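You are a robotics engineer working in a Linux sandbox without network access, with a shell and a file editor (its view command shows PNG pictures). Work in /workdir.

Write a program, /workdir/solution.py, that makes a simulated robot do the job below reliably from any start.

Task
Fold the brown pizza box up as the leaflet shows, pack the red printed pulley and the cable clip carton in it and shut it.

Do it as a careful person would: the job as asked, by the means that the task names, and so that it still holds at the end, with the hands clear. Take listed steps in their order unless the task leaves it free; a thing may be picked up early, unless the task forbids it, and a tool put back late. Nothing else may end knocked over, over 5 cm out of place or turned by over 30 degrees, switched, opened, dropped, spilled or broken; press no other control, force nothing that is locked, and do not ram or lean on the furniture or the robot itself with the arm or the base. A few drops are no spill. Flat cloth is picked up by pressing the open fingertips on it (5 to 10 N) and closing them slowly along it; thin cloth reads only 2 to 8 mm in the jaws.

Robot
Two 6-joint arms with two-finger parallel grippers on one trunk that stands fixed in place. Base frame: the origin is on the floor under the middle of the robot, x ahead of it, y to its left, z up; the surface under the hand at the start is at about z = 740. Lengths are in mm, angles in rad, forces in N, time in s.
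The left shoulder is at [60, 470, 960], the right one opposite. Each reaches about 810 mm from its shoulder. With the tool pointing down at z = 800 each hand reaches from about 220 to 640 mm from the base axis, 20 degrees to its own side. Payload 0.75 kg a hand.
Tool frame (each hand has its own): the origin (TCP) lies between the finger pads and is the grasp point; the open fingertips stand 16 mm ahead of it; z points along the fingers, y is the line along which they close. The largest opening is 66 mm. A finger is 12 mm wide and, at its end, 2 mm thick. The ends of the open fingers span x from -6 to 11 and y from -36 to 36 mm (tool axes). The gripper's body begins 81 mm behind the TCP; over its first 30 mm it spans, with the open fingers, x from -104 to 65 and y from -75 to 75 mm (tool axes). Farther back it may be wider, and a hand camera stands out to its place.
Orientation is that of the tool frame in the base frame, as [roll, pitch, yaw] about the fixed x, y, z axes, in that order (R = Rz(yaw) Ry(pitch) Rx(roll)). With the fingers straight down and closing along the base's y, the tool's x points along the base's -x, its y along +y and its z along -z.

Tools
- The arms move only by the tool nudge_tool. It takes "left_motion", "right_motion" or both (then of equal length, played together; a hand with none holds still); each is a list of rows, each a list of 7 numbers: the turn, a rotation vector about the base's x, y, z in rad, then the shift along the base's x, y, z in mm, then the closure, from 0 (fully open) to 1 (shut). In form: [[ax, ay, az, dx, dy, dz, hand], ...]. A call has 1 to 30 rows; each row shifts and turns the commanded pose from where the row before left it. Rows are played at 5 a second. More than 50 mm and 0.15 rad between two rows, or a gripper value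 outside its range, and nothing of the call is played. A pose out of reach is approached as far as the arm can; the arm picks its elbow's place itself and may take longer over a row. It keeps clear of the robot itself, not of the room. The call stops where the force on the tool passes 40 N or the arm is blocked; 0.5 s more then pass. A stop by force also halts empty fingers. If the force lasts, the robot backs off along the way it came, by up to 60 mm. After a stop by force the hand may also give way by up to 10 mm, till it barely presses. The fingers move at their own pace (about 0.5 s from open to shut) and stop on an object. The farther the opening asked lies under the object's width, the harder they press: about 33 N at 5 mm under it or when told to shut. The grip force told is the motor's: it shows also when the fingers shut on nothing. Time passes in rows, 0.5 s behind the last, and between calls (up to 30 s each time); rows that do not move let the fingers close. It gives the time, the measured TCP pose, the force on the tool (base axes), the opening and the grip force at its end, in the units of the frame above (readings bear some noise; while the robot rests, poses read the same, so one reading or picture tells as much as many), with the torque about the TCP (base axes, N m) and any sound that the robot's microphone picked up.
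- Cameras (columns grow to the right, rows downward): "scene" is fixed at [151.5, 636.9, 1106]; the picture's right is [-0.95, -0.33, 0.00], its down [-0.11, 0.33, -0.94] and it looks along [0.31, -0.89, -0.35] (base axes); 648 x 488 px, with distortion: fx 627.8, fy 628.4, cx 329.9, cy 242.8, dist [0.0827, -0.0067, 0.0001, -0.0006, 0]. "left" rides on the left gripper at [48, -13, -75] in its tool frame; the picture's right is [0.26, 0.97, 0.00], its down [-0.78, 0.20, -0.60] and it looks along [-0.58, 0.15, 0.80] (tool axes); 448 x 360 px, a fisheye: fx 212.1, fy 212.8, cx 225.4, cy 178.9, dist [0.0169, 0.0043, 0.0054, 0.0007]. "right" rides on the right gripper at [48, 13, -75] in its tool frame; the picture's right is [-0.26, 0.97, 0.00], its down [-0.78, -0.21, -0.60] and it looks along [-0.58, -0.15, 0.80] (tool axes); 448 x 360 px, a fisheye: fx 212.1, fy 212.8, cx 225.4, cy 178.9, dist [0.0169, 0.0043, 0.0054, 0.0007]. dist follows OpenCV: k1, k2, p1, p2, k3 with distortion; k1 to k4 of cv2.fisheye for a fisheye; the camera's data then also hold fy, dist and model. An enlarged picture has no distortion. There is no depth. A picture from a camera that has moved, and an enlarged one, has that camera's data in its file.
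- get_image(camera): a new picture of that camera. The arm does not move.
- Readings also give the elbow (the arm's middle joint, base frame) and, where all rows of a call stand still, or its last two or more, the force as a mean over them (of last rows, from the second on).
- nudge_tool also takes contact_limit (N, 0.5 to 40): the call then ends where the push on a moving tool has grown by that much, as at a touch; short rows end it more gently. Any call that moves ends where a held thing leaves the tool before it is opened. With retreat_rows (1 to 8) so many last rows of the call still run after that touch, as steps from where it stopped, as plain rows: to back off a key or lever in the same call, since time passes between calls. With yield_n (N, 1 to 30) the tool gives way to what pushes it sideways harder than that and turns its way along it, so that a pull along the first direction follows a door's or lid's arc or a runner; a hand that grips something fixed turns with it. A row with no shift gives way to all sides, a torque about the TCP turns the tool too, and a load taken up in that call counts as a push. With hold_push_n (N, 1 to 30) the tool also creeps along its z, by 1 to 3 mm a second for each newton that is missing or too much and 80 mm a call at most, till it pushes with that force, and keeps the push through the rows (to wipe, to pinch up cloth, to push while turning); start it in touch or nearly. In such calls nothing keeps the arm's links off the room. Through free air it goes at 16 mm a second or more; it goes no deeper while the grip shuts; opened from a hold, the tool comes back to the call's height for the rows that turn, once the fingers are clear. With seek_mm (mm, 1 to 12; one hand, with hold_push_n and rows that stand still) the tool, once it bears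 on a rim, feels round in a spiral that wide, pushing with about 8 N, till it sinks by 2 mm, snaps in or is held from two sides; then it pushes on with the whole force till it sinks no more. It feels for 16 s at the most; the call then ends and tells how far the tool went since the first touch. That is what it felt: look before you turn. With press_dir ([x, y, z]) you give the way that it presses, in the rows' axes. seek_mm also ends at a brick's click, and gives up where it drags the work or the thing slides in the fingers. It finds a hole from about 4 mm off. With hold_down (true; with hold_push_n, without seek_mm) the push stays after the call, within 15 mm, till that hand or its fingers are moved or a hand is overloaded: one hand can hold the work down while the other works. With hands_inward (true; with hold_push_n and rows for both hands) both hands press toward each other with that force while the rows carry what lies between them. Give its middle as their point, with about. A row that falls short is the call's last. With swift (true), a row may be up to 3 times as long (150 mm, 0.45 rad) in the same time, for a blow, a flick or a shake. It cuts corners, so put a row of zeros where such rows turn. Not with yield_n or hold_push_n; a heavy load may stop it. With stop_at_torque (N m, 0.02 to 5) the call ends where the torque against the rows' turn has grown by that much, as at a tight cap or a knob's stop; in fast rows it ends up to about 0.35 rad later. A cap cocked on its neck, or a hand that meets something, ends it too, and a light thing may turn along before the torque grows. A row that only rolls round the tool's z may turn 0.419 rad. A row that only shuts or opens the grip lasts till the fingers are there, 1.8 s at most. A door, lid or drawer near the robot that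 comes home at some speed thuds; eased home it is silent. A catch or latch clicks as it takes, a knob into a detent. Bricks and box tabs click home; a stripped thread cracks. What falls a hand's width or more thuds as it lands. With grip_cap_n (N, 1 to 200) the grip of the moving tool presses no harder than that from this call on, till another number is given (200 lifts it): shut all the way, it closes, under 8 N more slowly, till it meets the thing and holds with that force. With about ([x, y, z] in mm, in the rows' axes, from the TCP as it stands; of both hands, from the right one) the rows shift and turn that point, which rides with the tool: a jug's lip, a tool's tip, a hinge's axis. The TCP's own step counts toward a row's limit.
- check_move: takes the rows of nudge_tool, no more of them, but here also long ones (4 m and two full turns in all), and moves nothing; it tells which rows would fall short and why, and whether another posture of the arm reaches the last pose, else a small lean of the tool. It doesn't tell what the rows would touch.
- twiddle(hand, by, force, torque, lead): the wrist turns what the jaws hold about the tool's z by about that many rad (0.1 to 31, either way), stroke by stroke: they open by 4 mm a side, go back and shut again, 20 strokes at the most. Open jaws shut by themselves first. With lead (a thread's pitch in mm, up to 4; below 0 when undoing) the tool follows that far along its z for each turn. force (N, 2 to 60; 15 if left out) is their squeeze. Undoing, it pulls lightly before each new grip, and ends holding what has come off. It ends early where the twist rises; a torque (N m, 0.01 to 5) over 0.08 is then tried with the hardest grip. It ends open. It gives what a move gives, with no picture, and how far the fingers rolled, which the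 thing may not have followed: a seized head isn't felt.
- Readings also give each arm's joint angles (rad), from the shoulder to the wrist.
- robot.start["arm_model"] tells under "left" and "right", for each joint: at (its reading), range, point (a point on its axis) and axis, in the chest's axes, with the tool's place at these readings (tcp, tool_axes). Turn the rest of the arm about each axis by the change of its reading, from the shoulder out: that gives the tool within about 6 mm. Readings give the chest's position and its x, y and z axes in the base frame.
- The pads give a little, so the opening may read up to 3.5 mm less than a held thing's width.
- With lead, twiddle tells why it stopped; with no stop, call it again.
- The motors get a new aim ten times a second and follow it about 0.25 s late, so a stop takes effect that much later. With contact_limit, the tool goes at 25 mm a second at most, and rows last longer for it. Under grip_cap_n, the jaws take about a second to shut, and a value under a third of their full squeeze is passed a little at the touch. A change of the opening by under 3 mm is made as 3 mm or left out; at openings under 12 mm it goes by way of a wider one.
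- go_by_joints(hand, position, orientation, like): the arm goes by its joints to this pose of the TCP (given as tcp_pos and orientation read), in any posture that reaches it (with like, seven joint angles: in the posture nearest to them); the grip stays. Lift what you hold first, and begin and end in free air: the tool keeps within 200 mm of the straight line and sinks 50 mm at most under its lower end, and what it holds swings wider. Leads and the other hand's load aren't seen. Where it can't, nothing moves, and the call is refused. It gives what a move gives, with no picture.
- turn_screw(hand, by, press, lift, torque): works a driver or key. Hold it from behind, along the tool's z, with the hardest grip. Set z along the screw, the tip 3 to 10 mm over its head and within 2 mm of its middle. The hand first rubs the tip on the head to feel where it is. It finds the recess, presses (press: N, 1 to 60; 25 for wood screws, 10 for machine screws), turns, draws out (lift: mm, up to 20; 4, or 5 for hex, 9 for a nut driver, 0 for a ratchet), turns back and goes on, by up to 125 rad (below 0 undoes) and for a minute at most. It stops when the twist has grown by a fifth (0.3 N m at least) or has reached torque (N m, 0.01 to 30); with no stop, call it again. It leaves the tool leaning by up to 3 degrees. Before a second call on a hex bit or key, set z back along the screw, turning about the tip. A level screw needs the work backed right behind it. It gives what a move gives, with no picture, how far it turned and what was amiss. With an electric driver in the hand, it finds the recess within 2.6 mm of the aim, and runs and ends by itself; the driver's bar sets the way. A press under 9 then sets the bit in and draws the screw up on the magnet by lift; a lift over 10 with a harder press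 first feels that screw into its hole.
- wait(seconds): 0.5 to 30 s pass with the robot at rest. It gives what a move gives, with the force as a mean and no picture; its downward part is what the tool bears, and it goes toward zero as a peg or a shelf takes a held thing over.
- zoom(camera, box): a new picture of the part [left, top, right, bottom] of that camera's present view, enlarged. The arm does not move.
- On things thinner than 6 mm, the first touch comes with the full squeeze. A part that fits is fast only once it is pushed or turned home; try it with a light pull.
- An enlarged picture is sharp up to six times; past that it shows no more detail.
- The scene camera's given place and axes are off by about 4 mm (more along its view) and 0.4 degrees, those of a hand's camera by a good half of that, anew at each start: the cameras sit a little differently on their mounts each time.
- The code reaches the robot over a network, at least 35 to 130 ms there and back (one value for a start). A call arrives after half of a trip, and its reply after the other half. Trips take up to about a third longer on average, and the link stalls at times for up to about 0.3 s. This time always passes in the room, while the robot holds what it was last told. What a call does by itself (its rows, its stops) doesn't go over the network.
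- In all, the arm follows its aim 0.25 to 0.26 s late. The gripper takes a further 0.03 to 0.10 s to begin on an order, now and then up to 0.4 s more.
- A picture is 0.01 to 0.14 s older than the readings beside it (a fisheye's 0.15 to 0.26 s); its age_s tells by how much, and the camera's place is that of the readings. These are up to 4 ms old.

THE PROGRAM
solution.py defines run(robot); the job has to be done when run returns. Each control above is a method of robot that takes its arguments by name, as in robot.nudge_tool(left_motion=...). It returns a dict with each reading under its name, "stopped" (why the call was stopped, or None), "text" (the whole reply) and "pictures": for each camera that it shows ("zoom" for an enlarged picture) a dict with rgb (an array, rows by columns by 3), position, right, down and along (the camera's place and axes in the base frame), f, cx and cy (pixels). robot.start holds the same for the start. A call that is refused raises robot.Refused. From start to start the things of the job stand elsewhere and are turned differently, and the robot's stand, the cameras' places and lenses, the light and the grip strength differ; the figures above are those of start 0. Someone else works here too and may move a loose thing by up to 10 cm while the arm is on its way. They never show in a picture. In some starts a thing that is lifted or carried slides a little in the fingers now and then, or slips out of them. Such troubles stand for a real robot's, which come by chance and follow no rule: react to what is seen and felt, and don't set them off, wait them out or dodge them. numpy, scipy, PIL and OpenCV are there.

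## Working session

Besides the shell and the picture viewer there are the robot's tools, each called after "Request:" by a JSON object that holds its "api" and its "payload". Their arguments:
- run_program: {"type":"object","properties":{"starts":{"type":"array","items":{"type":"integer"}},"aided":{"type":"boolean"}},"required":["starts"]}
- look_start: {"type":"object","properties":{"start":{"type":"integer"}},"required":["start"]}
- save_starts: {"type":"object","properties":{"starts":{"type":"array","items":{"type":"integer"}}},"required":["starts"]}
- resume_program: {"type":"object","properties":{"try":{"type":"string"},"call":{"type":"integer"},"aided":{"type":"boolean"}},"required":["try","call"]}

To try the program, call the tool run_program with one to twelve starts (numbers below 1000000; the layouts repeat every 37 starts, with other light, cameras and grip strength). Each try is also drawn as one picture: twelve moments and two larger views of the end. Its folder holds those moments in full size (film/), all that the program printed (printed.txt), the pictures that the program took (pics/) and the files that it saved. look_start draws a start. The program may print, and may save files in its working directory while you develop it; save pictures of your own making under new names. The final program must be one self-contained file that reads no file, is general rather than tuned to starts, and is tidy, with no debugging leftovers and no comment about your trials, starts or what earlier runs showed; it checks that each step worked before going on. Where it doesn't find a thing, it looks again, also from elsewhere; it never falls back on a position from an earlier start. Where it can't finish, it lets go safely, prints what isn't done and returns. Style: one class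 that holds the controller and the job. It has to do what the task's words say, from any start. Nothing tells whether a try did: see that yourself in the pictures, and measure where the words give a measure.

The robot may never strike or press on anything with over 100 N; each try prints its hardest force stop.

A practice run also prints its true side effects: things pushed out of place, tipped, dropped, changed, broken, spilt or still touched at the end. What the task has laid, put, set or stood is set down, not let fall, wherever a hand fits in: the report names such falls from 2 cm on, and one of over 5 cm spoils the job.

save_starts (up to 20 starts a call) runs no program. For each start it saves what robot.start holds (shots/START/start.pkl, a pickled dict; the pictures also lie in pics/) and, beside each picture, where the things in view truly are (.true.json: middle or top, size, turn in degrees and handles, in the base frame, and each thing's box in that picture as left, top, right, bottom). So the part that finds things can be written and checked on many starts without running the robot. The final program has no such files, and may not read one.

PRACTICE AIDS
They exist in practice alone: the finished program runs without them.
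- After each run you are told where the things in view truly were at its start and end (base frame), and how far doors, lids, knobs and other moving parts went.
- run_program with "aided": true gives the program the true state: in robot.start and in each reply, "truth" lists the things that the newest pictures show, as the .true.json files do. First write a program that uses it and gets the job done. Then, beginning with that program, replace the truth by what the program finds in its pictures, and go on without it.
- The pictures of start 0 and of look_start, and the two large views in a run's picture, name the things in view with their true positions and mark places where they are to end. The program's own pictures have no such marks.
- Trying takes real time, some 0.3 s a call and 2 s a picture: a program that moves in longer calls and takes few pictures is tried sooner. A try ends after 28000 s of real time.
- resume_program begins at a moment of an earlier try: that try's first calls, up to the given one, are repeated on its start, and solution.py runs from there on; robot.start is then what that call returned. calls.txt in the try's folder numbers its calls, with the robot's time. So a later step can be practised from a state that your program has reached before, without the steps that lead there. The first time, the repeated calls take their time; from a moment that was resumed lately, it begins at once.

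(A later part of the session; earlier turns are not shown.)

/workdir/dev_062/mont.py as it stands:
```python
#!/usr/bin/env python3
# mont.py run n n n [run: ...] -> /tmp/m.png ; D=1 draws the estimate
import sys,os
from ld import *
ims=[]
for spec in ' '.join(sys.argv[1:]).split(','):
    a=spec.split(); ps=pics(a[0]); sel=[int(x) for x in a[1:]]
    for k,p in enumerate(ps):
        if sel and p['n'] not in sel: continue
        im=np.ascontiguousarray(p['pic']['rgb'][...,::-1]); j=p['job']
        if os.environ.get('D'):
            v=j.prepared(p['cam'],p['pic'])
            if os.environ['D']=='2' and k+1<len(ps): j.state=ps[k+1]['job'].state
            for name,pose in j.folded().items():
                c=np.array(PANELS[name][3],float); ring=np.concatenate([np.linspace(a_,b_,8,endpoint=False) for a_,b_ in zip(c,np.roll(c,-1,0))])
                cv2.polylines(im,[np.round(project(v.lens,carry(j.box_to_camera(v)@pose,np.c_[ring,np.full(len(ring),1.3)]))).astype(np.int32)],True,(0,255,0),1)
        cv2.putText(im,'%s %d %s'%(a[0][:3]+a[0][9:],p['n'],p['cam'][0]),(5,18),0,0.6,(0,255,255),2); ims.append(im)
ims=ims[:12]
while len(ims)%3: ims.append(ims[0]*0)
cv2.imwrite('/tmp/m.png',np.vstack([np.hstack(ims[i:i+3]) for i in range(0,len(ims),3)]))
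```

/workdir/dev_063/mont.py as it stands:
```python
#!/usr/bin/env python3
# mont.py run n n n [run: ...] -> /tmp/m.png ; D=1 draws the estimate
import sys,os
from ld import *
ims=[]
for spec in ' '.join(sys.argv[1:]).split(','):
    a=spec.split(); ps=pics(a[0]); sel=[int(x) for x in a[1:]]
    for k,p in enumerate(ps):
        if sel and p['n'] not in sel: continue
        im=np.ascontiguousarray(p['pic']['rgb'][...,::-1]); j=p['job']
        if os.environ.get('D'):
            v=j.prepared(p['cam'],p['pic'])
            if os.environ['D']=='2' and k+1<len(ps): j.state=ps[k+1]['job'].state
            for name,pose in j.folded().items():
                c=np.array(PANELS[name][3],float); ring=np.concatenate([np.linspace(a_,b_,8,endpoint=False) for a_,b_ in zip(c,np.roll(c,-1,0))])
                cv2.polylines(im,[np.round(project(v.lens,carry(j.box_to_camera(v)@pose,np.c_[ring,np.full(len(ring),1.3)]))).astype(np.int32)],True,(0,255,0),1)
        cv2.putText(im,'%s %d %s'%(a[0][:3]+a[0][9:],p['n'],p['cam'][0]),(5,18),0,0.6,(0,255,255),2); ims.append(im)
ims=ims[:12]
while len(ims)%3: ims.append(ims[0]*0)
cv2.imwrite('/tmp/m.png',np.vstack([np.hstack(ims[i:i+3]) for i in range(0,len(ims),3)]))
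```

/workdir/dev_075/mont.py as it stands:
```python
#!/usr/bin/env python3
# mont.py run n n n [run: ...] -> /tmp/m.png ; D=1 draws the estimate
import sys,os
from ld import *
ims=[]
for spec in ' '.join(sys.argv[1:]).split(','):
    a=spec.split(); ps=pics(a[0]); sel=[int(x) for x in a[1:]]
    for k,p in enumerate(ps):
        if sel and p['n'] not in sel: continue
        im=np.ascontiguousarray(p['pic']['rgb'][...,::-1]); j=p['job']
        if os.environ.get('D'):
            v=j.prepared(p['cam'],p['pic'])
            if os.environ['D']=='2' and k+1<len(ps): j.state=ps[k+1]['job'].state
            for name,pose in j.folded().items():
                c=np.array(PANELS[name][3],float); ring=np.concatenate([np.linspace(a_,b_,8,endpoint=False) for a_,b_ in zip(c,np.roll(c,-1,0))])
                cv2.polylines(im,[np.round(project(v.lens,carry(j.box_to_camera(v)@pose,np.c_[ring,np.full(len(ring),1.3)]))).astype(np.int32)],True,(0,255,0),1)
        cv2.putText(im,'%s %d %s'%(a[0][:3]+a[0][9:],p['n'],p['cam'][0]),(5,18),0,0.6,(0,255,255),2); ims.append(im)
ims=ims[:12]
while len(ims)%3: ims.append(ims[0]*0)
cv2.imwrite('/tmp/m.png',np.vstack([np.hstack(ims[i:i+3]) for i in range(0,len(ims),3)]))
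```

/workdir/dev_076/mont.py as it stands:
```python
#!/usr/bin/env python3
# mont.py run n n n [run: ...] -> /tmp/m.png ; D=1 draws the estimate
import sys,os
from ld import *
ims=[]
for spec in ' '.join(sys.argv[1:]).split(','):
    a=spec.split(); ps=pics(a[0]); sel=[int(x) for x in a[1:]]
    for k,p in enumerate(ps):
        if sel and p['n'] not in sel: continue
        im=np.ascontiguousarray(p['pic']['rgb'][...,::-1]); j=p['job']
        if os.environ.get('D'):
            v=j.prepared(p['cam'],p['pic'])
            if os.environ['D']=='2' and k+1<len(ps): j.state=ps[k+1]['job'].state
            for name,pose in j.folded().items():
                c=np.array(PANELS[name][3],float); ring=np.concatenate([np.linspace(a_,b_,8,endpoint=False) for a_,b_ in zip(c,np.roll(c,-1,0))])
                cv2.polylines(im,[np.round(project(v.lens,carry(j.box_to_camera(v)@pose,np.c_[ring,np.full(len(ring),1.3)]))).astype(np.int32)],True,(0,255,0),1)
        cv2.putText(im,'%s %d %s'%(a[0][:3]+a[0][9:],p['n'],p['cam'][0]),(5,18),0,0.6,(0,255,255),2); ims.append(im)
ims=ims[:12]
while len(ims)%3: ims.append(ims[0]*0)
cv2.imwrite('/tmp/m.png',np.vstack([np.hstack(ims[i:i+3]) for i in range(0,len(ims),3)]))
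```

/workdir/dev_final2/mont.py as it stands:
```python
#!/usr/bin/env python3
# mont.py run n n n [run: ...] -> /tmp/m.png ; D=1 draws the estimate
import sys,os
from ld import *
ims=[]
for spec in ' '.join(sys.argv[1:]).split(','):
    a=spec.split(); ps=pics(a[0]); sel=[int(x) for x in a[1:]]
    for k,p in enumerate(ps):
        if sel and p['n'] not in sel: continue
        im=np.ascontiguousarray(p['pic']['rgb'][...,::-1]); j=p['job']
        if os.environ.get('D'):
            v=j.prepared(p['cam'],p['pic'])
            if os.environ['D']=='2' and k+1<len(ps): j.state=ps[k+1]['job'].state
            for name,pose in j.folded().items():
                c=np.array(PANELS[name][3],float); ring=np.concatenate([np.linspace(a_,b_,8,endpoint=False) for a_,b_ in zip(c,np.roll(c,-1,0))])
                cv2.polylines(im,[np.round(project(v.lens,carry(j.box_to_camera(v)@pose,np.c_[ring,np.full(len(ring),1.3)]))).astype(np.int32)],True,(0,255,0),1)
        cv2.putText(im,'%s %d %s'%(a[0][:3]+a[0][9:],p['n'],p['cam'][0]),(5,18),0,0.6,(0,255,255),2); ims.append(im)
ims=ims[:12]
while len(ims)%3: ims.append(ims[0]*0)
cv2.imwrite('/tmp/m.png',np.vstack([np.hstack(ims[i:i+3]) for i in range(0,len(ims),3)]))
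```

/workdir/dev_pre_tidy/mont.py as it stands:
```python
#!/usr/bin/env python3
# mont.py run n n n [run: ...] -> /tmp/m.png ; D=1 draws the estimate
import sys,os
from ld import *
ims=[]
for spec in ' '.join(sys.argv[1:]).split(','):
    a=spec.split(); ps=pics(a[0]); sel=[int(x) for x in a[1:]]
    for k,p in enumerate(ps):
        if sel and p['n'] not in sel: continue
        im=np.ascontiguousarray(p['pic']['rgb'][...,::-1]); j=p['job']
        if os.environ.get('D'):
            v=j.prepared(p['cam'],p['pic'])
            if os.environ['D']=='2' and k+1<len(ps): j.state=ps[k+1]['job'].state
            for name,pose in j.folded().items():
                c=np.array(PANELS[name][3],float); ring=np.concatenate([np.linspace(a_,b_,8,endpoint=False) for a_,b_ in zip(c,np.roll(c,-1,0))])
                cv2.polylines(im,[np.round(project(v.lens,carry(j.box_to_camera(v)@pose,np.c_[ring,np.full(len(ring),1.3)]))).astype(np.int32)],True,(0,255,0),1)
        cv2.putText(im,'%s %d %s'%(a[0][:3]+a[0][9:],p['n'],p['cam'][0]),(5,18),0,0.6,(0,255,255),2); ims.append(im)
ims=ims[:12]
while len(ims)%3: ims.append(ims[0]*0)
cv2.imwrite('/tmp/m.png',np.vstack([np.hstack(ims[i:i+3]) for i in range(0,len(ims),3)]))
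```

```bash
cd /workdir; awk '/== step 12/,/== step 14/' runs/079_start118/log.txt | cut -c1-130; dev/mont.py "079_start118 394 397 407 411"
```

```text
== step 12 pack the pulley
#327 541s L tip[-43.5  73.3 140.6] lag[ 1.3 -1.9  0.6] F[-0.1 -0.7 -3.1] w66 R tip[  44.4 -455.1  200.2] lag[ 3.4 -0.3  0.1] F[-4.
#328 542s box[387 150 741] 3 nS=89.4 fS=88.8 nFE=89.6 fFE=89.6 nBE=93.9 fBE=96.3 FW=89.5 WT=82.0 IW=97.1 BW=43.5 nW=102.4
#329 pic left box[387 150 741] 3 nS=89.4 fS=88.8 nFE=89.6 fFE=89.6 nBE=93.9 fBE=96.3 FW=89.5 WT=82.0 IW=97.1 BW=43.5 nW=102.4
  fit l 0.92 [379.9 154.5   3.3] FW=90 WT=83 IW=96 BW=46 LID=13 FL=60 nS=90 nFE=89 nBE=95 nW=107 fS=90 fFE=90 fBE=96 fW=100
#330 544s L tip[ 2.4 83.8 64.4] lag[2.3 0.7 2.4] F[ 0.9 -0.7  1.2] w40 box[387 150 741] 3 nS=89.4 fS=88.8 nFE=89.6 fFE=89.6 nBE=93
#331 546s L tip[ 1.8 83.4 24.9] lag[1.7 0.4 0.9] F[-0.1 -1.1  7.6] w8 box[387 152 741] 3 nS=89.4 fS=88.8 nFE=89.6 fFE=89.6 nBE=93.
#332 550s L tip[  38.8 -155.9   26.3] lag[4.9 1.1 3.3] F[-5.6  9.8 11.4] w8 box[349 -1 742] -90 nS=89.4 fS=88.8 nFE=89.6 fFE=89.6 
#333 552s L tip[-2.3 78.2 61.2] lag[ -2.2  -4.2 -13.8] F[ 0.5  0.3 -2.9] w30 box[349 -1 741] -90 nS=89.4 fS=88.8 nFE=89.6 fFE=89.6
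#334 553s L tip[-47.5  71.3 129.8] lag[ -2.4  -3.3 -10.2] F[ 5.5  5.  -1.7] w66 R tip[301.3 102.7 198.8] lag[ 1.3  2.7 -1.2] F[ 0.
#335 554s box[349 -1 741] -90 nS=89.4 fS=88.8 nFE=89.6 fFE=89.6 nBE=93.8 fBE=96.1 FW=89.5 WT=82.5 IW=96.6 BW=42.5 nW=102.4
#336 pic left box[349 -1 741] -90 nS=89.4 fS=88.8 nFE=89.6 fFE=89.6 nBE=93.8 fBE=96.1 FW=89.5 WT=82.5 IW=96.6 BW=42.5 nW=102.4
  fit l 0.89 [343.7   1.8 -89.3] FW=90 WT=83 IW=96 BW=46 LID=14 FL=60 nS=90 nFE=89 nBE=95 nW=107 fS=90 fFE=90 fBE=96 fW=100
#337 555s L tip[-186.8  173.8  156.6] lag[-0.9  5.4 -3.3] F[ 2.9  6.1 -0.6] w66 box[349 -1 741] -90 nS=89.4 fS=88.8 nFE=89.6 fFE=8
#338 556s box[349 -1 741] -90 nS=89.4 fS=88.8 nFE=89.6 fFE=89.6 FW=89.5 WT=82.5 IW=96.6
#339 pic left box[349 -1 741] -90 nS=89.4 fS=88.8 nFE=89.6 fFE=89.6 FW=89.5 WT=82.5 IW=96.6
#340 560s R tip[191.3 159.7 159. ] lag[-2.4 -3.9 -0.9] F[ 2.2 -4.4  1. ] w66 box[349 -1 741] -90 nS=89.4 fS=88.8 nFE=89.6 fFE=89.6
#341 561s box[349 -1 741] -90 nS=89.4 fS=88.8 nFE=89.6 fFE=89.6 fBE=96.1 FW=89.5 WT=82.5 IW=96.6
#342 pic right box[349 -1 741] -90 nS=89.4 fS=88.8 nFE=89.6 fFE=89.6 fBE=96.1 FW=89.5 WT=82.5 IW=96.6
  item pulley 0.82 [638.9 141.3   0. ] ([644.0, 135.0, 748.0], -147.0, 0)
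  item pulley 0.69 [643.3 134.4   0. ] ([644.0, 135.0, 748.0], -147.0, 0)
  item carton 0.83 [632.7 -66.2 160.5] ([635.0, -68.0, 748.0], 69.0, 0)
  item carton 0.84 [633.2 -68.7 159. ] ([635.0, -68.0, 748.0], 69.0, 0)
  draw pulley left [638.9 141.3   0. ] [540. 180.]
#343 564s L tip[-153.6  262.    70.1] lag[ 1.3 -2.2  1.8] F[-1.7 -3.3 -0.1] w66 box[349 -1 741] -90 nS=89.4 fS=88.8 nFE=89.6 fFE=8
#344 565s box[349 -1 741] -90 nS=89.4 fS=88.8 nFE=89.6 fFE=89.6 fBE=96.1 FW=89.5 WT=82.5 IW=96.6
#345 pic left box[349 -1 741] -90 nS=89.4 fS=88.8 nFE=89.6 fFE=89.6 fBE=96.1 FW=89.5 WT=82.5 IW=96.6
  item pulley 0.89 [639.5 139.4   0. ] ([644.0, 135.0, 748.0], -147.0, 0)
#346 566s L tip[-130.8  295.7   26.8] lag[ 3.  -1.8 -0.2] F[-0.9 -1.9  1.6] w0 box[349 -1 741] -90 nS=89.4 fS=88.8 nFE=89.6 fFE=89
#347 567s L tip[-130.7  295.6   21.9] lag[ 3.  -1.9 -0.1] F[-4.8 -8.1  9.5] w0 box[349 -1 741] -90 nS=89.4 fS=88.8 nFE=89.6 fFE=89
#348 569s L tip[-130.7  295.9   22.3] lag[0.1 0.3 0.4] F[1.7 3.2 3. ] w0 box[349 -1 741] -90 nS=89.4 fS=88.8 nFE=89.6 fFE=89.6 fBE
  touch l err 1.3
#349 572s L tip[-176.   198.2   78.8] lag[-0.2 -0.3 -1.6] F[-0.7  1.6 -2.7] w0 box[349 -1 741] -90 nS=89.4 fS=88.8 nFE=89.6 fFE=89
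#350 574s L tip[-175.8  178.6   81.1] lag[0.2 1.7 4.2] F[0.1 0.6 0.6] w66 box[349 -1 741] -90 nS=89.4 fS=88.8 nFE=89.6 fFE=89.6 nB
#351 576s box[349 -1 741] -90 nS=89.4 fS=88.8 nFE=89.6 fFE=89.6 nBE=93.8 FW=89.5 WT=82.5 IW=96.6
#352 pic left box[349 -1 741] -90 nS=89.4 fS=88.8 nFE=89.6 fFE=89.6 nBE=93.8 FW=89.5 WT=82.5 IW=96.6
  item pulley 0.91 [544.4 182.5   0. ] ([550.0, 178.0, 748.0], -149.0, 0)
#353 577s L tip[-180.9  182.1   81.1] lag[-2.5  1.1  4.1] F[0.5 1.  1.5] w66 box[349 -1 741] -90 nS=89.4 fS=88.8 nFE=89.6 fFE=89.6
#354 578s box[349 -1 741] -90 nS=89.4 fS=88.8 nFE=89.6 fFE=89.6 nBE=93.8 FW=89.5 WT=82.5 IW=96.6
#355 pic left box[349 -1 741] -90 nS=89.4 fS=88.8 nFE=89.6 fFE=89.6 nBE=93.8 FW=89.5 WT=82.5 IW=96.6
  item pulley 0.91 [544.  181.9   0. ] ([550.0, 178.0, 748.0], -149.0, 0)
#356 579s L tip[-181.6  199.2   23.1] lag[-4.  -3.2 -4.9] F[-3.2 -4.5  2. ] w66 box[349 -1 741] -90 nS=89.4 fS=88.8 nFE=89.6 fFE=8
#357 581s L tip[-179.9  201.6    2.9] lag[-2.3 -0.9 -2.2] F[-5.  -9.1  6.3] w65 box[349 -1 741] -90 nS=89.4 fS=88.8 nFE=89.6 fFE=8
#358 584s L tip[-178.   202.2    2.7] lag[-0.6 -0.3 -2.3] F[ 0.9 -0.9  8. ] w46 box[349 -1 741] -90 nS=89.4 fS=88.8 nFE=89.6 fFE=8
#359 587s L tip[ 4.   9.8 75.8] lag[ 4.1 -4.4  0.9] F[-8.  -3.8 -0.2] w46 box[349 -1 741] -90 nS=89.4 fS=88.8 nFE=89.6 fFE=89.6 nB
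#360 589s L tip[ 1.3 12.8 18.1] lag[ 1.2 -1.3  0.2] F[0.6 1.4 1.2] w46 box[349 -1 741] -90 nS=89.4 fS=88.8 nFE=89.6 fFE=89.6 nBE=9
#361 590s L tip[-1.9 12.2  6.3] lag[-1.8 -1.7  0.7] F[-5.9 -2.8  7.7] w46 box[349 -1 741] -90 nS=89.4 fS=88.8 nFE=89.6 fFE=89.6 nB
#362 593s L tip[ -1.7  33.2 111.6] lag[-1.7  4.2  1.6] F[-7.  -4.6 -1.3] w66 box[349 -1 741] -90 nS=89.4 fS=88.8 nFE=89.6 fFE=89.6
#363 594s box[349 -1 741] -90 nS=89.4 fS=88.8 nFE=89.6 fFE=89.6 nBE=93.8 fBE=96.1 FW=89.5 WT=82.5 IW=96.6 BW=42.5 nW=102.4 fW=98.7
#364 pic left box[349 -1 741] -90 nS=89.4 fS=88.8 nFE=89.6 fFE=89.6 nBE=93.8 fBE=96.1 FW=89.5 WT=82.5 IW=96.6 BW=42.5 nW=102.4 fW=
  item pulley 0.95 [357.    4.8   0. ] ([362.0, 2.0, 751.0], -149.0, 0)
#365 598s L tip[-184.6  171.1  157.8] lag[ 1.3  2.8 -2. ] F[ 4.4  5.5 -2. ] w66 box[349 -1 741] -90 nS=89.4 fS=88.8 nFE=89.6 fFE=8
== mark s13 call 365
== step 13 pack the carton
#366 599s L tip[-186.1  168.7  159.7] lag[-0.3  0.3 -0.2] F[4.6 6.8 0.2] w66 box[349 -1 741] -90 nS=89.4 fS=88.8 nFE=89.6 fFE=89.6
#367 600s box[349 -1 741] -90 nS=89.4 fS=88.8 nFE=89.6 fFE=89.6 fBE=96.1 FW=89.5 WT=82.5 IW=96.6
#368 pic left box[349 -1 741] -90 nS=89.4 fS=88.8 nFE=89.6 fFE=89.6 fBE=96.1 FW=89.5 WT=82.5 IW=96.6
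#369 601s R tip[192.5 163.3 158.2] lag[-1.3 -0.5 -1.8] F[ 3.3 -3.8 -0.9] w66 box[349 -1 741] -90 nS=89.4 fS=88.8 nFE=89.6 fFE=89.6
#370 602s box[349 -1 741] -90 nS=89.4 fS=88.8 nFE=89.6 fFE=89.6 fBE=96.1 FW=89.5 WT=82.5 IW=96.6
#371 pic right box[349 -1 741] -90 nS=89.4 fS=88.8 nFE=89.6 fFE=89.6 fBE=96.1 FW=89.5 WT=82.5 IW=96.6
  item pulley 0.0 None ([362.0, 2.0, 751.0], -149.0, 0)
  item pulley 0.0 None ([362.0, 2.0, 751.0], -149.0, 0)
  item carton 0.82 [632.6 -66.2 160.5] ([635.0, -68.0, 748.0], 69.0, 0)
  item carton 0.86 [633.  -68.1 159. ] ([635.0, -68.0, 748.0], 69.0, 0)
  draw carton right [633.  -68.1 159. ] [ 520. -150.]
#372 605s R tip[102.8 249.   59.1] lag[ 3.3 -1.8 -2.8] F[-2.1  1.4  1.8] w66 box[349 -1 741] -90 nS=89.4 fS=88.8 nFE=89.6 fFE=89.6
#373 606s box[349 -1 741] -90 nS=89.4 fS=88.8 nFE=89.6 fFE=89.6 nBE=93.8 fBE=96.1 FW=89.5 WT=82.5 IW=96.6 nW=102.4
#374 pic right box[349 -1 741] -90 nS=89.4 fS=88.8 nFE=89.6 fFE=89.6 nBE=93.8 fBE=96.1 FW=89.5 WT=82.5 IW=96.6 nW=102.4
  item carton 0.37 [650.2 -10.5 159. ] ([652.0, -12.0, 748.0], 72.0, 0)
#375 607s L tip[-186.8  169.6  159.6] lag[-0.8  1.  -0.4] F[ 4.7  5.7 -0.8] w66 box[349 -1 741] -90 nS=89.4 fS=88.8 nFE=89.6 fFE=8
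#376 608s box[349 -1 741] -90 nS=89.4 fS=88.8 nFE=89.6 fFE=89.6 nBE=93.8 fBE=96.1 FW=89.5 WT=82.5 IW=96.6 nW=102.4
#377 pic left box[349 -1 741] -90 nS=89.4 fS=88.8 nFE=89.6 fFE=89.6 nBE=93.8 fBE=96.1 FW=89.5 WT=82.5 IW=96.6 nW=102.4
#378 610s R tip[193.9 166.7 159.7] lag[ 0.1  3.  -0.3] F[-4.6  4.9 -1.3] w66 box[349 -1 741] -90 nS=89.4 fS=88.8 nFE=89.6 fFE=89.6
#379 612s box[349 -1 741] -90 nS=89.4 fS=88.8 nFE=89.6 fFE=89.6 nBE=93.8 FW=89.5 WT=82.5 IW=96.6
#380 pic right box[349 -1 741] -90 nS=89.4 fS=88.8 nFE=89.6 fFE=89.6 nBE=93.8 FW=89.5 WT=82.5 IW=96.6
  item pulley 0.0 None ([362.0, 2.0, 751.0], -149.0, 0)
  item pulley 0.0 None ([362.0, 2.0, 751.0], -149.0, 0)
  item carton 0.83 [650.3  -9.5 162. ] ([652.0, -12.0, 748.0], 72.0, 0)
  item carton 0.83 [650.5 -11.5 161.2] ([652.0, -12.0, 748.0], 72.0, 0)
  draw carton right [650.5 -11.5 161.2] [ 520. -150.]
#381 614s R tip[ 50.4 260.   48.8] lag[ 0.4 -3.6 -2.4] F[-1.1  0.8  1.8] w66 box[349 -1 741] -90 nS=89.4 fS=88.8 nFE=89.6 fFE=89.6
#382 616s box[349 -1 741] -90 nS=89.4 fS=88.8 nFE=89.6 fFE=89.6 nBE=93.8 fBE=96.1 FW=89.5 WT=82.5 IW=96.6 nW=102.4
#383 pic right box[349 -1 741] -90 nS=89.4 fS=88.8 nFE=89.6 fFE=89.6 nBE=93.8 fBE=96.1 FW=89.5 WT=82.5 IW=96.6 nW=102.4
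  item carton 0.84 [650.3  -9.7 160.5] ([652.0, -12.0, 748.0], 72.0, 0)
#384 617s R tip[ 24.9 289.   24.3] lag[-0.9 -3.7 -2.6] F[ 4.9 -8.   2.4] w0 box[349 -1 741] -90 nS=89.4 fS=88.8 nFE=89.6 fFE=89.6 
#385 618s R tip[ 24.1 290.6  23.1] lag[-1.7 -2.3 -0.7] F[ 0.7 -0.4  4.7] w0 box[349 -1 741] -90 nS=89.4 fS=88.8 nFE=89.6 fFE=89.6 
#386 619s R tip[ 24.1 290.6  22.9] lag[-1.7 -2.3  1. ] F[ 5.7 -7.8  7.8] w0 box[349 -1 741] -90 nS=89.4 fS=88.8 nFE=89.6 fFE=89.6 
#387 620s R tip[ 24.3 290.5  22.9] lag[ 0.2 -0.1 -0. ] F[-3.8  4.8  5.2] w0 box[349 -1 741] -90 nS=89.4 fS=88.8 nFE=89.6 fFE=89.6 
  touch r err 0.1
#388 625s R tip[161.9 161.   80.9] lag[-2.5  0.4  0.9] F[-0.6  1.  -3.5] w0 box[349 -1 741] -90 nS=89.4 fS=88.8 nFE=89.6 fFE=89.6 
#389 628s R tip[173.1 168.3  80.9] lag[-1.3  1.6  3.9] F[0.3 0.6 1.3] w66 box[349 -1 741] -90 nS=89.4 fS=88.8 nFE=89.6 fFE=89.6 fB
#390 628s box[349 -1 741] -90 nS=89.4 fS=88.8 nFE=89.6 fFE=89.6 fBE=96.1 FW=89.5 WT=82.5 IW=96.6
#391 pic right box[349 -1 741] -90 nS=89.4 fS=88.8 nFE=89.6 fFE=89.6 fBE=96.1 FW=89.5 WT=82.5 IW=96.6
  item carton 0.87 [ 518.6 -152.2  159.8] ([524.0, -153.0, 748.0], 69.0, 0)
#392 630s R tip[177.4 165.6  77.8] lag[0.7 0.7 0.8] F[-1.2  2.3  2.2] w66 box[349 -1 741] -90 nS=89.4 fS=88.8 nFE=89.6 fFE=89.6 fB
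#393 631s box[349 -1 741] -90 nS=89.4 fS=88.8 nFE=89.6 fFE=89.6 fBE=96.1 FW=89.5 WT=82.5 IW=96.6
#394 pic right box[349 -1 741] -90 nS=89.4 fS=88.8 nFE=89.6 fFE=89.6 fBE=96.1 FW=89.5 WT=82.5 IW=96.6
  item carton 0.87 [ 519.  -152.7  157.5] ([524.0, -153.0, 748.0], 69.0, 0)
#395 632s R tip[156.1 169.2  29.2] lag[-0.7 -4.1  1.2] F[-1.   0.3  1.4] w66 box[349 -1 741] -90 nS=89.4 fS=88.8 nFE=89.6 fFE=89.6
#396 634s R tip[157.1 169.5   1.8] lag[ 0.3 -3.7 -3.2] F[ 0.2 -0.2  3.8] w66 box[349 -1 741] -90 nS=89.4 fS=88.8 nFE=89.6 fFE=89.6
#397 636s R tip[160.  171.2   1.8] lag[ 3.2 -2.  -3.3] F[ 3.2 -4.5  4.6] w41 box[349 -1 741] -90 nS=89.4 fS=88.8 nFE=89.6 fFE=89.6
#398 640s R tip[  0.8 -46.4  70.5] lag[ 0.2 -0.3 -4.6] F[ 6.7 -3.2  0.8] w41 box[349 -1 741] -90 nS=89.4 fS=88.8 fFE=89.6 nBE=93.8
#399 641s R tip[ -1.  -47.2  20.8] lag[-1.2 -1.2  2.8] F[ 0.8 -0.   4.9] w41 box[349 -1 741] -90 nS=89.4 fS=88.8 nFE=89.6 fFE=89.6
#400 643s R tip[ -2.3 -47.2  10.7] lag[-2.2 -1.2  5.1] F[ 0.1 -0.4 16.3] w41 box[349 -1 741] -90 nS=89.4 fS=88.8 nFE=89.6 fFE=89.6
#401 646s R tip[  3.2 -28.7 106.9] lag[ 3.1  2.3 -3.1] F[ 6.3 -3.7 -0.2] w66 box[349 -1 741] -90 nS=89.4 fS=88.8 fFE=89.6 nBE=93.8
#402 647s box[349 -1 741] -90 nS=89.4 fS=88.8 fFE=89.6 nBE=93.8 fBE=96.1 FW=89.5 WT=82.5 IW=96.6 BW=42.5 LID=15.7 nW=102.4 fW=98.7
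#403 pic right box[349 -1 741] -90 nS=89.4 fS=88.8 fFE=89.6 nBE=93.8 fBE=96.1 FW=89.5 WT=82.5 IW=96.6 BW=42.5 LID=15.7 nW=102.4 fW
  item carton 0.83 [299.7   1.4  91.5] ([305.0, 0.0, 760.0], 1.0, 15)
#404 650s R tip[193.9 166.3 158.9] lag[ 0.3  2.4 -1.1] F[-3.9  5.3 -0.7] w66 box[349 -1 741] -90 nS=89.4 fS=88.8 nFE=89.6 fFE=89.6
== mark s14 call 404
== step 14 shut the lid
```

View /tmp/m.png

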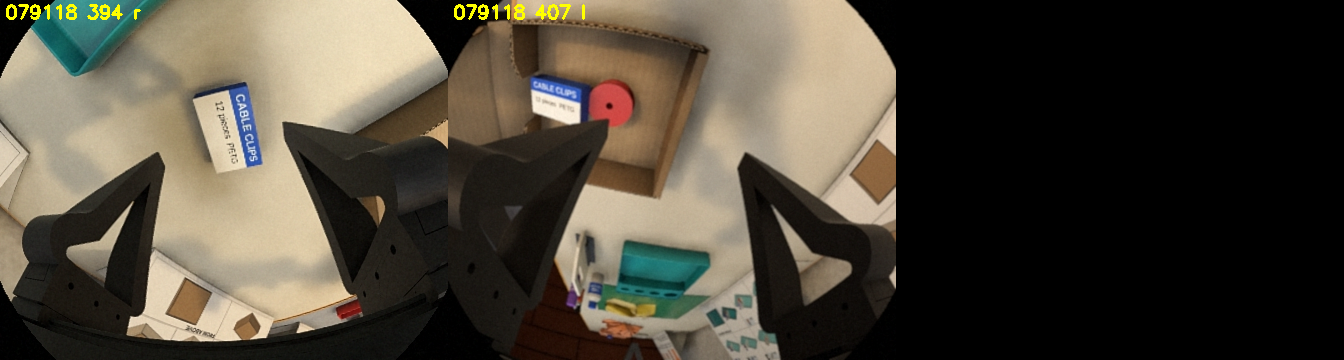

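```bash
cd /workdir; ls runs/079_start118; tail -5 runs/079_start118/log.txt | cut -c1-300; grep -n "item " runs/079_start118/log.txt | tail -3; sed -n 1,75p dev/p1_head.py
```

```text
calls.txt
film
film.png
log.txt
pics
pics.pkl
printed.txt
raw.pkl
solution.py
states.pkl
  fit r 0.0 [381.9  72.   -0.1] FW=90 WT=83 IW=96 BW=50 LID=36 FL=70 nS=90 nFE=89 nBE=95 nW=107 fS=90 fFE=90 fBE=97 fW=100
  fit l 0.8 [381.4  71.8   0. ] FW=90 WT=83 IW=96 BW=52 LID=54 FL=54 nS=90 nFE=89 nBE=95 nW=107 fS=90 fFE=90 fBE=97 fW=100
  fit r 0.0 [381.4  71.8   0. ] FW=90 WT=83 IW=96 BW=52 LID=54 FL=54 nS=90 nFE=89 nBE=95 nW=107 fS=90 fFE=90 fBE=97 fW=100
  judged 0 cover 0.77
== mark end call 449
554:  item carton 0.87 [ 518.6 -152.2  159.8] ([524.0, -153.0, 748.0], 69.0, 0)
558:  item carton 0.87 [ 519.  -152.7  157.5] ([524.0, -153.0, 748.0], 69.0, 0)
568:  item carton 0.83 [299.7   1.4  91.5] ([305.0, 0.0, 760.0], 1.0, 15)
"""Fold the pizza box as its leaflet shows, pack the pulley and the carton, and shut it.

The hand cameras follow the box by fitting a jointed model of its blank to their pictures; the same fit
calibrates the arms. Card springs back, so each panel is bent well past the angle at which it is to stand.

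Lengths are in mm, forces in N, the angles of creases and attitudes in degrees. The box frame has its origin
under the middle of the box's floor, X toward the far side wall and Y toward the front wall.
"""
import re
from contextlib import suppress
from itertools import product
from types import SimpleNamespace

import cv2
import numpy as np
from scipy.spatial import cKDTree
from scipy.spatial.transform import Rotation

HANDS = ("left", "right")
OTHER = {"left": "right", "right": "left"}
OUTWARD = {"left": 1, "right": -1}
TABLE = 740.0
CARD = 2.6
EX, EY, EZ = np.eye(3)

# The arms: joints in use, their dead band from friction (rad) and their stiffness (N mm / rad).
JOINTS = [0, 1, 3, 4, 5, 6]
DEAD_BAND = np.array([3.0, 11.5, 7.0, 3.0, 4.0, 2.0]) * 1e-3
STIFFNESS = np.array([65.0, 240.0, 380.0, 50.0, 120.0, 40.0]) * 1e3
WRIST, LEAST_BEND = 4, 0.1

SPAN = 66.0                         # the jaws' widest opening
TIP = np.array([4.0, 0.0, 16.0])    # the fingertips in the tool frame
HOLD, SHOVE = 23.0, 15.0            # the forces that hold the card down and that catch a panel's edge
GOOD_FIT = 0.55                     # the share of the model's outline that must lie on the picture's edges
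UPRIGHT_REACH = 575.0               # how far from its shoulder a hand gets to the table with the fingers down
TRIES = 5


def mirrored(half):
    return half + [(-x, y) for x, y in reversed(half)]


# The blank lying flat: panel -> parent, a point of its crease, the axis that folds it up, its outline.
PANELS = {
    "floor": (None, (0, 0), EZ, mirrored([(81.5, -86.6), (81.5, 86.6)])),
    "front": ("floor", (0, 86.6), EX, mirrored([(81.5, 86.6), (81.5, 135.6)])),
    "rim": ("front", (0, 135.6), EX, mirrored([(78.7, 135.6), (78.7, 142.5)])),
    "inner": ("rim", (0, 142.5), EX, mirrored([(78.7, 142.5), (75.5, 189.1), (61.5, 189.1), (60, 192),
                                               (28.5, 192), (27, 189.1)])),
    "back": ("floor", (0, -86.6), -EX, mirrored([(81.5, -135.7), (81.5, -86.6)])),
    "lid": ("back", (0, -135.7), -EX, mirrored([(77.4, -298.7), (77.4, -135.7)])),
    "flap": ("lid", (0, -298.7), -EX, mirrored([(60.5, -339), (72, -298.7)])),
}
SIDES = {"near": -1, "far": 1}
for _side, _sign in SIDES.items():
    for _part, _parent, _crease, _axis, _outline in (
        ("wall", "floor", (81.5, 0), -_sign * EY, [(81.5, -83.3), (130.5, -83.3), (130.5, 83.3), (81.5, 83.3)]),
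        ("front ear", _side + " wall", (0, 83.3), EX,
         [(84.5, 83.3), (128.5, 83.3), (128.5, 122.3), (118, 142.6), (84.5, 142.6)]),
        ("back ear", _side + " wall", (0, -83.3), -EX,
         [(84.5, -140.3), (118.5, -140.3), (128.5, -120.5), (128.5, -83.3), (84.5, -83.3)]),
        ("wing", "lid", (77.4, 0), -_sign * EY,
         [(77.4, -290.9), (118, -276.4), (118, -187.4), (110, -171), (100, -156), (89, -146.5), (77.4, -141.8)]),
    ):
        PANELS[f"{_side} {_part}"] = (_parent, (_sign * _crease[0], _crease[1]), _axis,
                                      [(_sign * x, y) for x, y in _outline][::_sign])

# The things to pack: the colour channel that marks them and how far it stands out, their outline, the white
# part of their top, their width in the jaws, the radius that holds them and their place along Y in the box.
ITEM_HEIGHT = 17.0
ITEMS = {
    "pulley": SimpleNamespace(channel=0, levels=(0.5, 0.8), label=None, width=48, radius=24, slot=14,
                              outline=[(24 * np.cos(a), 24 * np.sin(a)) for a in np.arange(16) * np.pi / 8]),
    "carton": SimpleNamespace(channel=2, levels=(0.2, 0.36), outline=mirrored([(21, -35), (21, 35)]),
```

```bash
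cd /workdir/dev; cat p4_job.py
```

```text
    # ------------------------------------------------------------------ folding

    def hold(self, hand, point, rotation):
        """Press the card onto the table with a shut hand."""
        self.move({hand: [self.aim((*point, z), rotation) for z in (75, 14)]}, free=True)
        self.touch_down(hand, CARD, 16)
        self.bearing = -16 * EZ
        for force in (HOLD + 6, HOLD):
            self.bearing = self.bearing + self.box_frame()[:3, :3].T @ self.force(hand) - force * EZ
            self.move({hand: [self.shifted(hand, push=self.bearing)] * 4})

    def let_go(self, hand):
        self.move({hand: [self.shifted(hand), self.shifted(hand, (0, 0, 75))]})

    def leaning(self, hand, places):
        """An attitude in the base frame that leans toward the shoulder as far as it takes to reach these places."""
        ways, least = self.to_shoulder(hand, places), 15
        way = ways[np.linalg.norm(ways, axis=1).argmax()]
        lean = max(least, np.degrees(np.arcsin(np.clip((np.linalg.norm(way) - 550) / 216, 0, 0.62))))
        way = unit(way) if lean > least else unit(way * (0, 1))
        return turn(np.cross(EZ, (*way, 0)), lean) @ attitude(-90)

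    def drag(self, target, spots):
        """Slide the box to x, y and yaw under both hands, which bear on these spots of it."""
        def at(hand, point, push=(0, 0, 0)):
            return self.aim(point, rotations[hand], push=push, base=GROUND)

        start = self.state[:3].copy()
        distance = np.linalg.norm((target - start) * (1, 1, 3))
        stages = [self.box_frame(place) for place in np.linspace(start, target, int(distance / 12) + 2)]
        paths = {hand: np.array([carry(stage, (*spot, -TABLE)) for stage in stages]) for hand, spot in spots.items()}
        rotations = {hand: self.leaning(hand, path) for hand, path in paths.items()}
        self.move({hand: [at(hand, path[0] + z * EZ) for z in (90, 16)] for hand, path in paths.items()}, free=True)
        tracks = {}
        for hand, path in paths.items():
            self.touch_down(hand, CARD, 7)
            path = path + self.arms[hand].goal[:3, 3] - at(hand, path[0]).pose[:3, 3]
            pull = 2.5 * (path[-1] - path[0]) / max(np.linalg.norm(path[-1] - path[0]), 10)
            tracks[hand] = [at(hand, point, pull - 7 * EZ) for point in (*path[1:], path[-1])]
            tracks[hand] += [at(hand, path[-1] + z * EZ, -down * EZ) for z, down in ((0, 5), (0, 5), (6, 0), (40, 0))]
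        self.move(tracks)
        self.state[:3] = target

    def drag_toward(self, place):
        """Drag the box to x, y and yaw, or as much of the way as the arms can follow."""
        start, flat = self.state[:3].copy(), self.angle("far wall") < 20
        levels = {"left": np.clip(-start[1], 100, 140) if flat else 20, "right": np.clip(-start[1] - 25, -250, -130)}
        spots = {hand: (np.clip(350 - laid((0, level), start)[0], -55, 55) * flat, level)
                 for hand, level in levels.items()}
        for share in (1, 0.5, 0.25):
            with suppress(OutOfReach):
                return self.drag(start + share * (place - start), spots)
        raise Trouble("the box lies out of reach")

    def hook(self, panel, hand, level, rotation):
        """To catch a panel's free edge: makers of waypoints for both hands, the panel's length, the finger used."""
        _, crease, axis, outline = PANELS[panel]
        out = np.cross(EZ, axis)
        root = np.array([*crease, 0]) * np.abs(out) + level * np.abs(axis)
        finger = np.sign(rotation[:, 1] @ out)

        def at(reach, z, inward=0.0, down=0.0, stride=45.0, width=SPAN):
            return self.aim(root + reach * out + z * EZ, rotation, width, finger, stride, -inward * out - down * EZ)

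        def brace(force):
            return self.shifted(OTHER[hand], push=force * out + self.bearing)

        return at, brace, (np.array(outline) @ out[:2]).max() - root @ out, finger

    def crack(self, panel, hand, level, rotation):
        """Shove a flat panel's edge and raise it till its crease gives, so that it stays a little off the table."""
        at, brace, length, finger = self.hook(panel, hand, level, rotation)
        self.move({hand: [at(length - 8, 75), at(length - 8, 20)]}, free=True)
        self.look(hand)
        clearing = [at(length - 8, 11), at(length + 22, 10, stride=8)] if panel.startswith("far") else []
        self.move({hand: clearing + [at(length + 5, 10)]}, free=True)
        ground = self.touch_down(hand, 0, 9, finger)
        self.move({hand: [at(length, ground, SHOVE * share, 6) for share in (0.2, 0.4)]})
        down, shares = np.clip(15 - self.force(hand)[2], -4, 10), np.linspace(0.4, 1, 5)
        self.move({hand: [at(length, ground, SHOVE * share, down) for share in shares],
                   OTHER[hand]: [brace(0.56 * SHOVE * share ** 2) for share in shares]})
        start, goal, height = self.tip(hand, finger), 0.0, 0.0
        for step in range(7):
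            goal += np.clip(0.6 * (0.39 * length - height), 2.5, 8) if step else 0.36 * length
            self.move({hand: [at(np.sqrt(length ** 2 - height ** 2) - 2, ground + goal, SHOVE, 0, 2.5)]})
            tip = self.tip(hand, finger)
            height = tip[2] - start[2]
            if height > 0.33 * length or np.linalg.norm((tip - start)[:2]) > 12:
                break
        angles = np.arcsin(np.clip(height / length, 0, 0.9)) * np.array([0.7, 0.5, 0.3, 0.15, 0.1, 0.1])
        forces = SHOVE * np.array([1, 0.9, 0.7, 0.5, 0.3, 0.1])
        easing = [at(length * np.cos(a), ground + length * np.sin(a), force) for a, force in zip(angles, forces)]
        self.move({hand: easing + [at(length + 7, ground + 4)],
                   OTHER[hand]: [brace(0.56 * force) for force in (*forces, 0)]})
        self.expect({panel: 4}, 3)

    def bend(self, panel, hand, level, rotation, peak, dwell):
        """Reach under a panel's raised edge with one open finger and bend it over to the peak angle."""
        at, brace, length, finger = self.hook(panel, hand, level, rotation)
        first = np.radians(self.angle(panel))
        edge, ground = length * np.cos(first), max(length * np.sin(first) - 10, 0)
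        above = [at(edge + 10, 75)] if self.tip(hand)[2] > 50 else []
        self.move({hand: above + [at(edge + 7, max(ground, 10))]}, free=True)
        ground = self.touch_down(hand, 0, 9, finger) if ground < 4 else ground
        reserve, firmness = length * np.sin(first) - ground, np.interp(self.angle(panel), [12, 25], [1, 0.3])
        self.move({hand: [at(edge, ground, firmness * force, 2) for force in (3, 6)]})
        angles = np.linspace(first, np.radians(70), 14)
        forces = firmness * np.interp(angles - first, np.radians([0, 15, 35, 55]), [8, 13, 11, 6])
        rise = [at(length * np.cos(a) - 1, length * np.sin(a) - reserve, force) for a, force in zip(angles, forces)]
        self.move({hand: rise, OTHER[hand]: [brace(0.5 * force) for force in forces]})
        radius, half = length - 10, CARD / 2
        angles, widths = np.radians(np.linspace(75, peak, 8)), (SPAN, SPAN, 54, 42, 30, 30, 30, 30)
        over = [at(radius * np.cos(a) + half * np.sin(a), half + radius * np.sin(a) - half * np.cos(a),
                   5 * np.sin(a), -5 * np.cos(a), width=width) for a, width in zip(angles, widths)]
        self.move({hand: over, OTHER[hand]: [brace(0)]})
        self.dwell(dwell)
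        self.move({hand: [at(0, length, width=30), at(30, length + 12, width=30), at(34, length + 40, width=30)]})

    def sweep_ear(self, ear, hand, rotation, peak, dwell):
        """Push a standing ear inward about its crease, low down so that its wall stays upright."""
        point = np.sign(PANELS[ear][3][0]) * (93, 128)
        finger = np.sign(rotation[0, 1] * point[0])
        corners = [(x, finger * y, -back) for back in (0, 30) for x in (-5 - 0.385 * back, 5 + 0.21 * back)
                   for y in (0.083 * back, 1.2 + 0.46 * back)]

        def at(angle, force=0.0, width=30):
            pose = self.folded(**{ear: angle})[ear]
            standoff = (corners @ rotation.T @ pose[:3, 2]).max()
            return self.aim(carry(pose, (*point, -standoff)), rotation, width, finger, push=force * pose[:3, 2])

        start = at(self.angle(ear) - 26, width=48)
        self.move({hand: [raised(start, 60), raised(start, 12)]}, free=True)
        self.move({hand: [at(angle, 1) for angle in np.linspace(self.angle(ear) - 10, peak, 14)]})
        self.dwell(dwell)
        self.move({hand: [at(peak - 30), at(peak - 60), raised(at(peak - 65), 60)]})
        self.expect({ear: 0.59 * peak}, 6)

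    def check_grip(self, hand, width, thing):
        if not max(0.8, width - 4) < self.opening(hand) < width + 4:
            raise Trouble(f"the {hand} hand has no proper hold of {thing}")

    def on_wall(self, z, width=0.0, x=-81.5, **options):
        """A waypoint at which the right hand has the near wall between its fingers."""
        return self.aim((x, 0, z), attitude(-90, 0, -25), width, **options)

    def hold_near_wall(self):
        """The right hand takes the near wall and keeps the box down by it, unless it does so already."""
        if 0.8 < self.opening("right") < 6:
            return
        self.move({"left": [self.aim((0, 130, 130), attitude(-90, 0, 20), SPAN)],
                   "right": [self.aim((-40, -20, 110), attitude(-90, 0, -25), SPAN)]}, free=True)
        self.look("right")
        self.move({"right": [self.on_wall(z, SPAN, -88) for z in (85, 50)]}, free=True)
        self.move({"right": [self.on_wall(22, SPAN, -88)]}, free=True)
        self.move({"right": [self.on_wall(22, 40, -86), self.on_wall(22, 20, -83)] + [self.on_wall(22)] * 2})
        self.check_grip("right", CARD, "the near wall")
        self.move({"right": [self.on_wall(22, push=-15 * EZ)] * 2})
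        self.expect({"near wall": 90}, 2)

    def on_inner(self, point, angles, rotation, width, finger, force=0.0, stride=45.0):
        """A waypoint at which a fingertip bears on the back of the inner wall, with the front's creases so bent."""
        pose = self.folded(**dict(zip(("front", "rim", "inner"), angles)))["inner"]
        return self.aim(carry(pose, (*point, 0)), rotation, width, finger, stride, force * pose[:3, 2])

    def raise_front(self, place):
        """Tilt the box and take it to a place, slip a finger under the inner wall, and push the front upright."""
        def at(y, z, **options):
            return self.aim((-44, y, z), attitude(0, 0, 33), 44, 1, **options)

        self.move({"right": [self.on_wall(50, stride=8), self.on_wall(50, stride=12, base=self.box_frame(place))]})
        self.state[:3] = place
        self.move({"right": [self.on_wall(50)], "left": [at(205, 90), at(205, 18)]}, free=True)
        self.move({"left": [at(202, 11)]}, free=True)
        ground = self.touch_down("left", 0, 3, 1)
        self.move({"left": [at(y, ground + 3.5, stride=5) for y in (200, 178)]})
        self.move({"right": [self.on_wall(22, stride=5)] + [self.on_wall(22, push=-15 * EZ)] * 2})
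        track = []
        for front in range(10, 91, 3):
            give, overlap = np.interp(front, [0, 20, 45], [0, 20, 12]), np.interp(front, [10, 40], [18, 14])
            _, y, z = carry(self.folded(front=front, rim=0.6 * give, inner=0.45 * give)["inner"], (0, 192, 0))
            slope = np.radians(max(52, front + 1.05 * give))
            push = np.interp(front, [10, 20, 60], [2.5, 4.5, 3]) * (turn(EX, front + 10) @ EZ)
            track.append(at(y - overlap * np.cos(slope), ground + z - overlap * np.sin(slope), push=push))
        self.move({"left": track})

    def slide_box(self, place):
        """Take the box by its front wall and slide it to x, y and yaw."""
        grip, start = attitude(0, -12), self.state[:3].copy()
        self.move({"left": [self.aim((0, 83, z), grip, 40) for z in (100, 62)]}, free=True)
        self.move({"left": [self.aim((0, 83, 24), grip, 40)] * 3 + [self.aim((0, 83, 24), grip)] * 2})
        self.check_grip("left", 9, "the front wall")
        count = int(np.linalg.norm((place - start) * (1, 1, 3)) / 20) + 2
        stages = [self.box_frame(stage) for stage in np.linspace(start, place, count)]
        self.move({"left": [self.aim((0, 83, 27), grip, base=stage) for stage in stages]
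                   + [self.aim((0, 83, 23), grip, base=stages[-1])]})
        self.state[:3] = place
        self.move({"left": [self.aim((0, 83, 23), grip, 30)] * 2 + [self.aim((0, 83, 75), grip, 30)]})

    def on_lid(self, back, lid, reach, rotation, width=0.0, force=0.0, along=0.0, off=0.0):
        """A waypoint at which the finger toward -Y bears on the lid's outside, this far from its crease."""
        pose = self.folded(back=back, lid=lid)["lid"]
        point = carry(pose, (0, -135.7 - reach, -off))
        return self.aim(point, rotation, width, -1, push=pose[:3, :3] @ (0, along, force))

    def raise_back(self):
        """Lift the lid by its flap, pulling it taut so that the back crease gives, then push the back wall upright."""
        def on_flap(back, lid, flap, width=0.0, pull=0.0, depth=26):
            poses = self.folded(back=back, lid=lid, flap=flap)
            point, push = carry(poses["flap"], (0, -339 + depth, CARD / 2)), poses["lid"][:3, :3] @ (0, -1, 0.25)
            return self.aim(point, attitude(0, 0, back + lid + flap - 90), width, push=pull * push)

        def under(back, lid, force=0.0, reach=151):
            return self.on_lid(back, lid, reach, attitude(0, 0, -45 - back / 9), SPAN, force)

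        flap = self.angle("flap") + 5
        self.move({"right": [on_flap(0, 0, flap, 30, depth=depth) for depth in (-40, -8)]}, free=True)
        self.move({"right": [on_flap(0, 0, flap, 30)] * 3 + [on_flap(0, 0, flap)] * 2})
        self.check_grip("right", CARD, "the flap")
        lifts = np.arange(2, 52, 4)
        bows, pulls = np.interp(lifts, [0, 25, 50], [0, 10, 5]), np.interp(lifts, [0, 14, 38, 50], [0, 9, 9, 3])
        self.move({"right": [on_flap(lift - bow, bow, flap - lift / 3, pull=pull)
                             for lift, bow, pull in zip(lifts, bows, pulls)]})
        self.dwell(3)
        self.move({"right": [on_flap(back, 1, flap - back / 3) for back in (36, 26, 16)]
                   + [on_flap(16, 1, flap - 12, SPAN)] * 3 + [under(4, 0)]})
        self.move({"right": [under(back, 8, 1) for back in range(6, 91, 7)]
                   + [under(90, lid, 2) for lid in (14, 20, 26, 32)]})
        self.dwell(8)
        self.move({"right": [under(back, lid) for back, lid in ((90, 15), (75, 12), (60, 12), (45, 10))]
                   + [under(45, 10, reach=175), under(45, 5, reach=225)]})

    def astride(self, lid, flap, reach=27, force=0.0, off=0.0):
        """A waypoint with one fingertip on the lid and the other pushing its flap in, this far from the crease."""
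        poses = self.folded(back=89, lid=lid, flap=flap)
        top, front = carry(poses["lid"], (0, -278, 0)), carry(poses["flap"], (0, -298.7 - reach, -off))
        _, ahead, up = front - top
        return self.aim((top + front) / 2, attitude(0, 0, np.degrees(np.arctan2(-up, ahead))), np.hypot(ahead, up),
                        push=poses["lid"][:3, :3] @ (0, force, 0))

    def on_top(self, lid, lean, width, push=1.0):
        """A waypoint at which the finger nearer to the back wall presses on the lid's free end."""
        point = carry(self.folded(back=89, lid=lid)["lid"], (0, -278, 0))
        return self.aim(point, attitude(0, 0, lean), width, -1, 6, -push * EZ)

    def on_back(self, push, stride=45.0):
        """A waypoint at which the right hand bears on the top of the back wall from behind."""
        return self.aim((0, -88, 46), attitude(0, 0, -45), stride=stride, push=push * EY)
```

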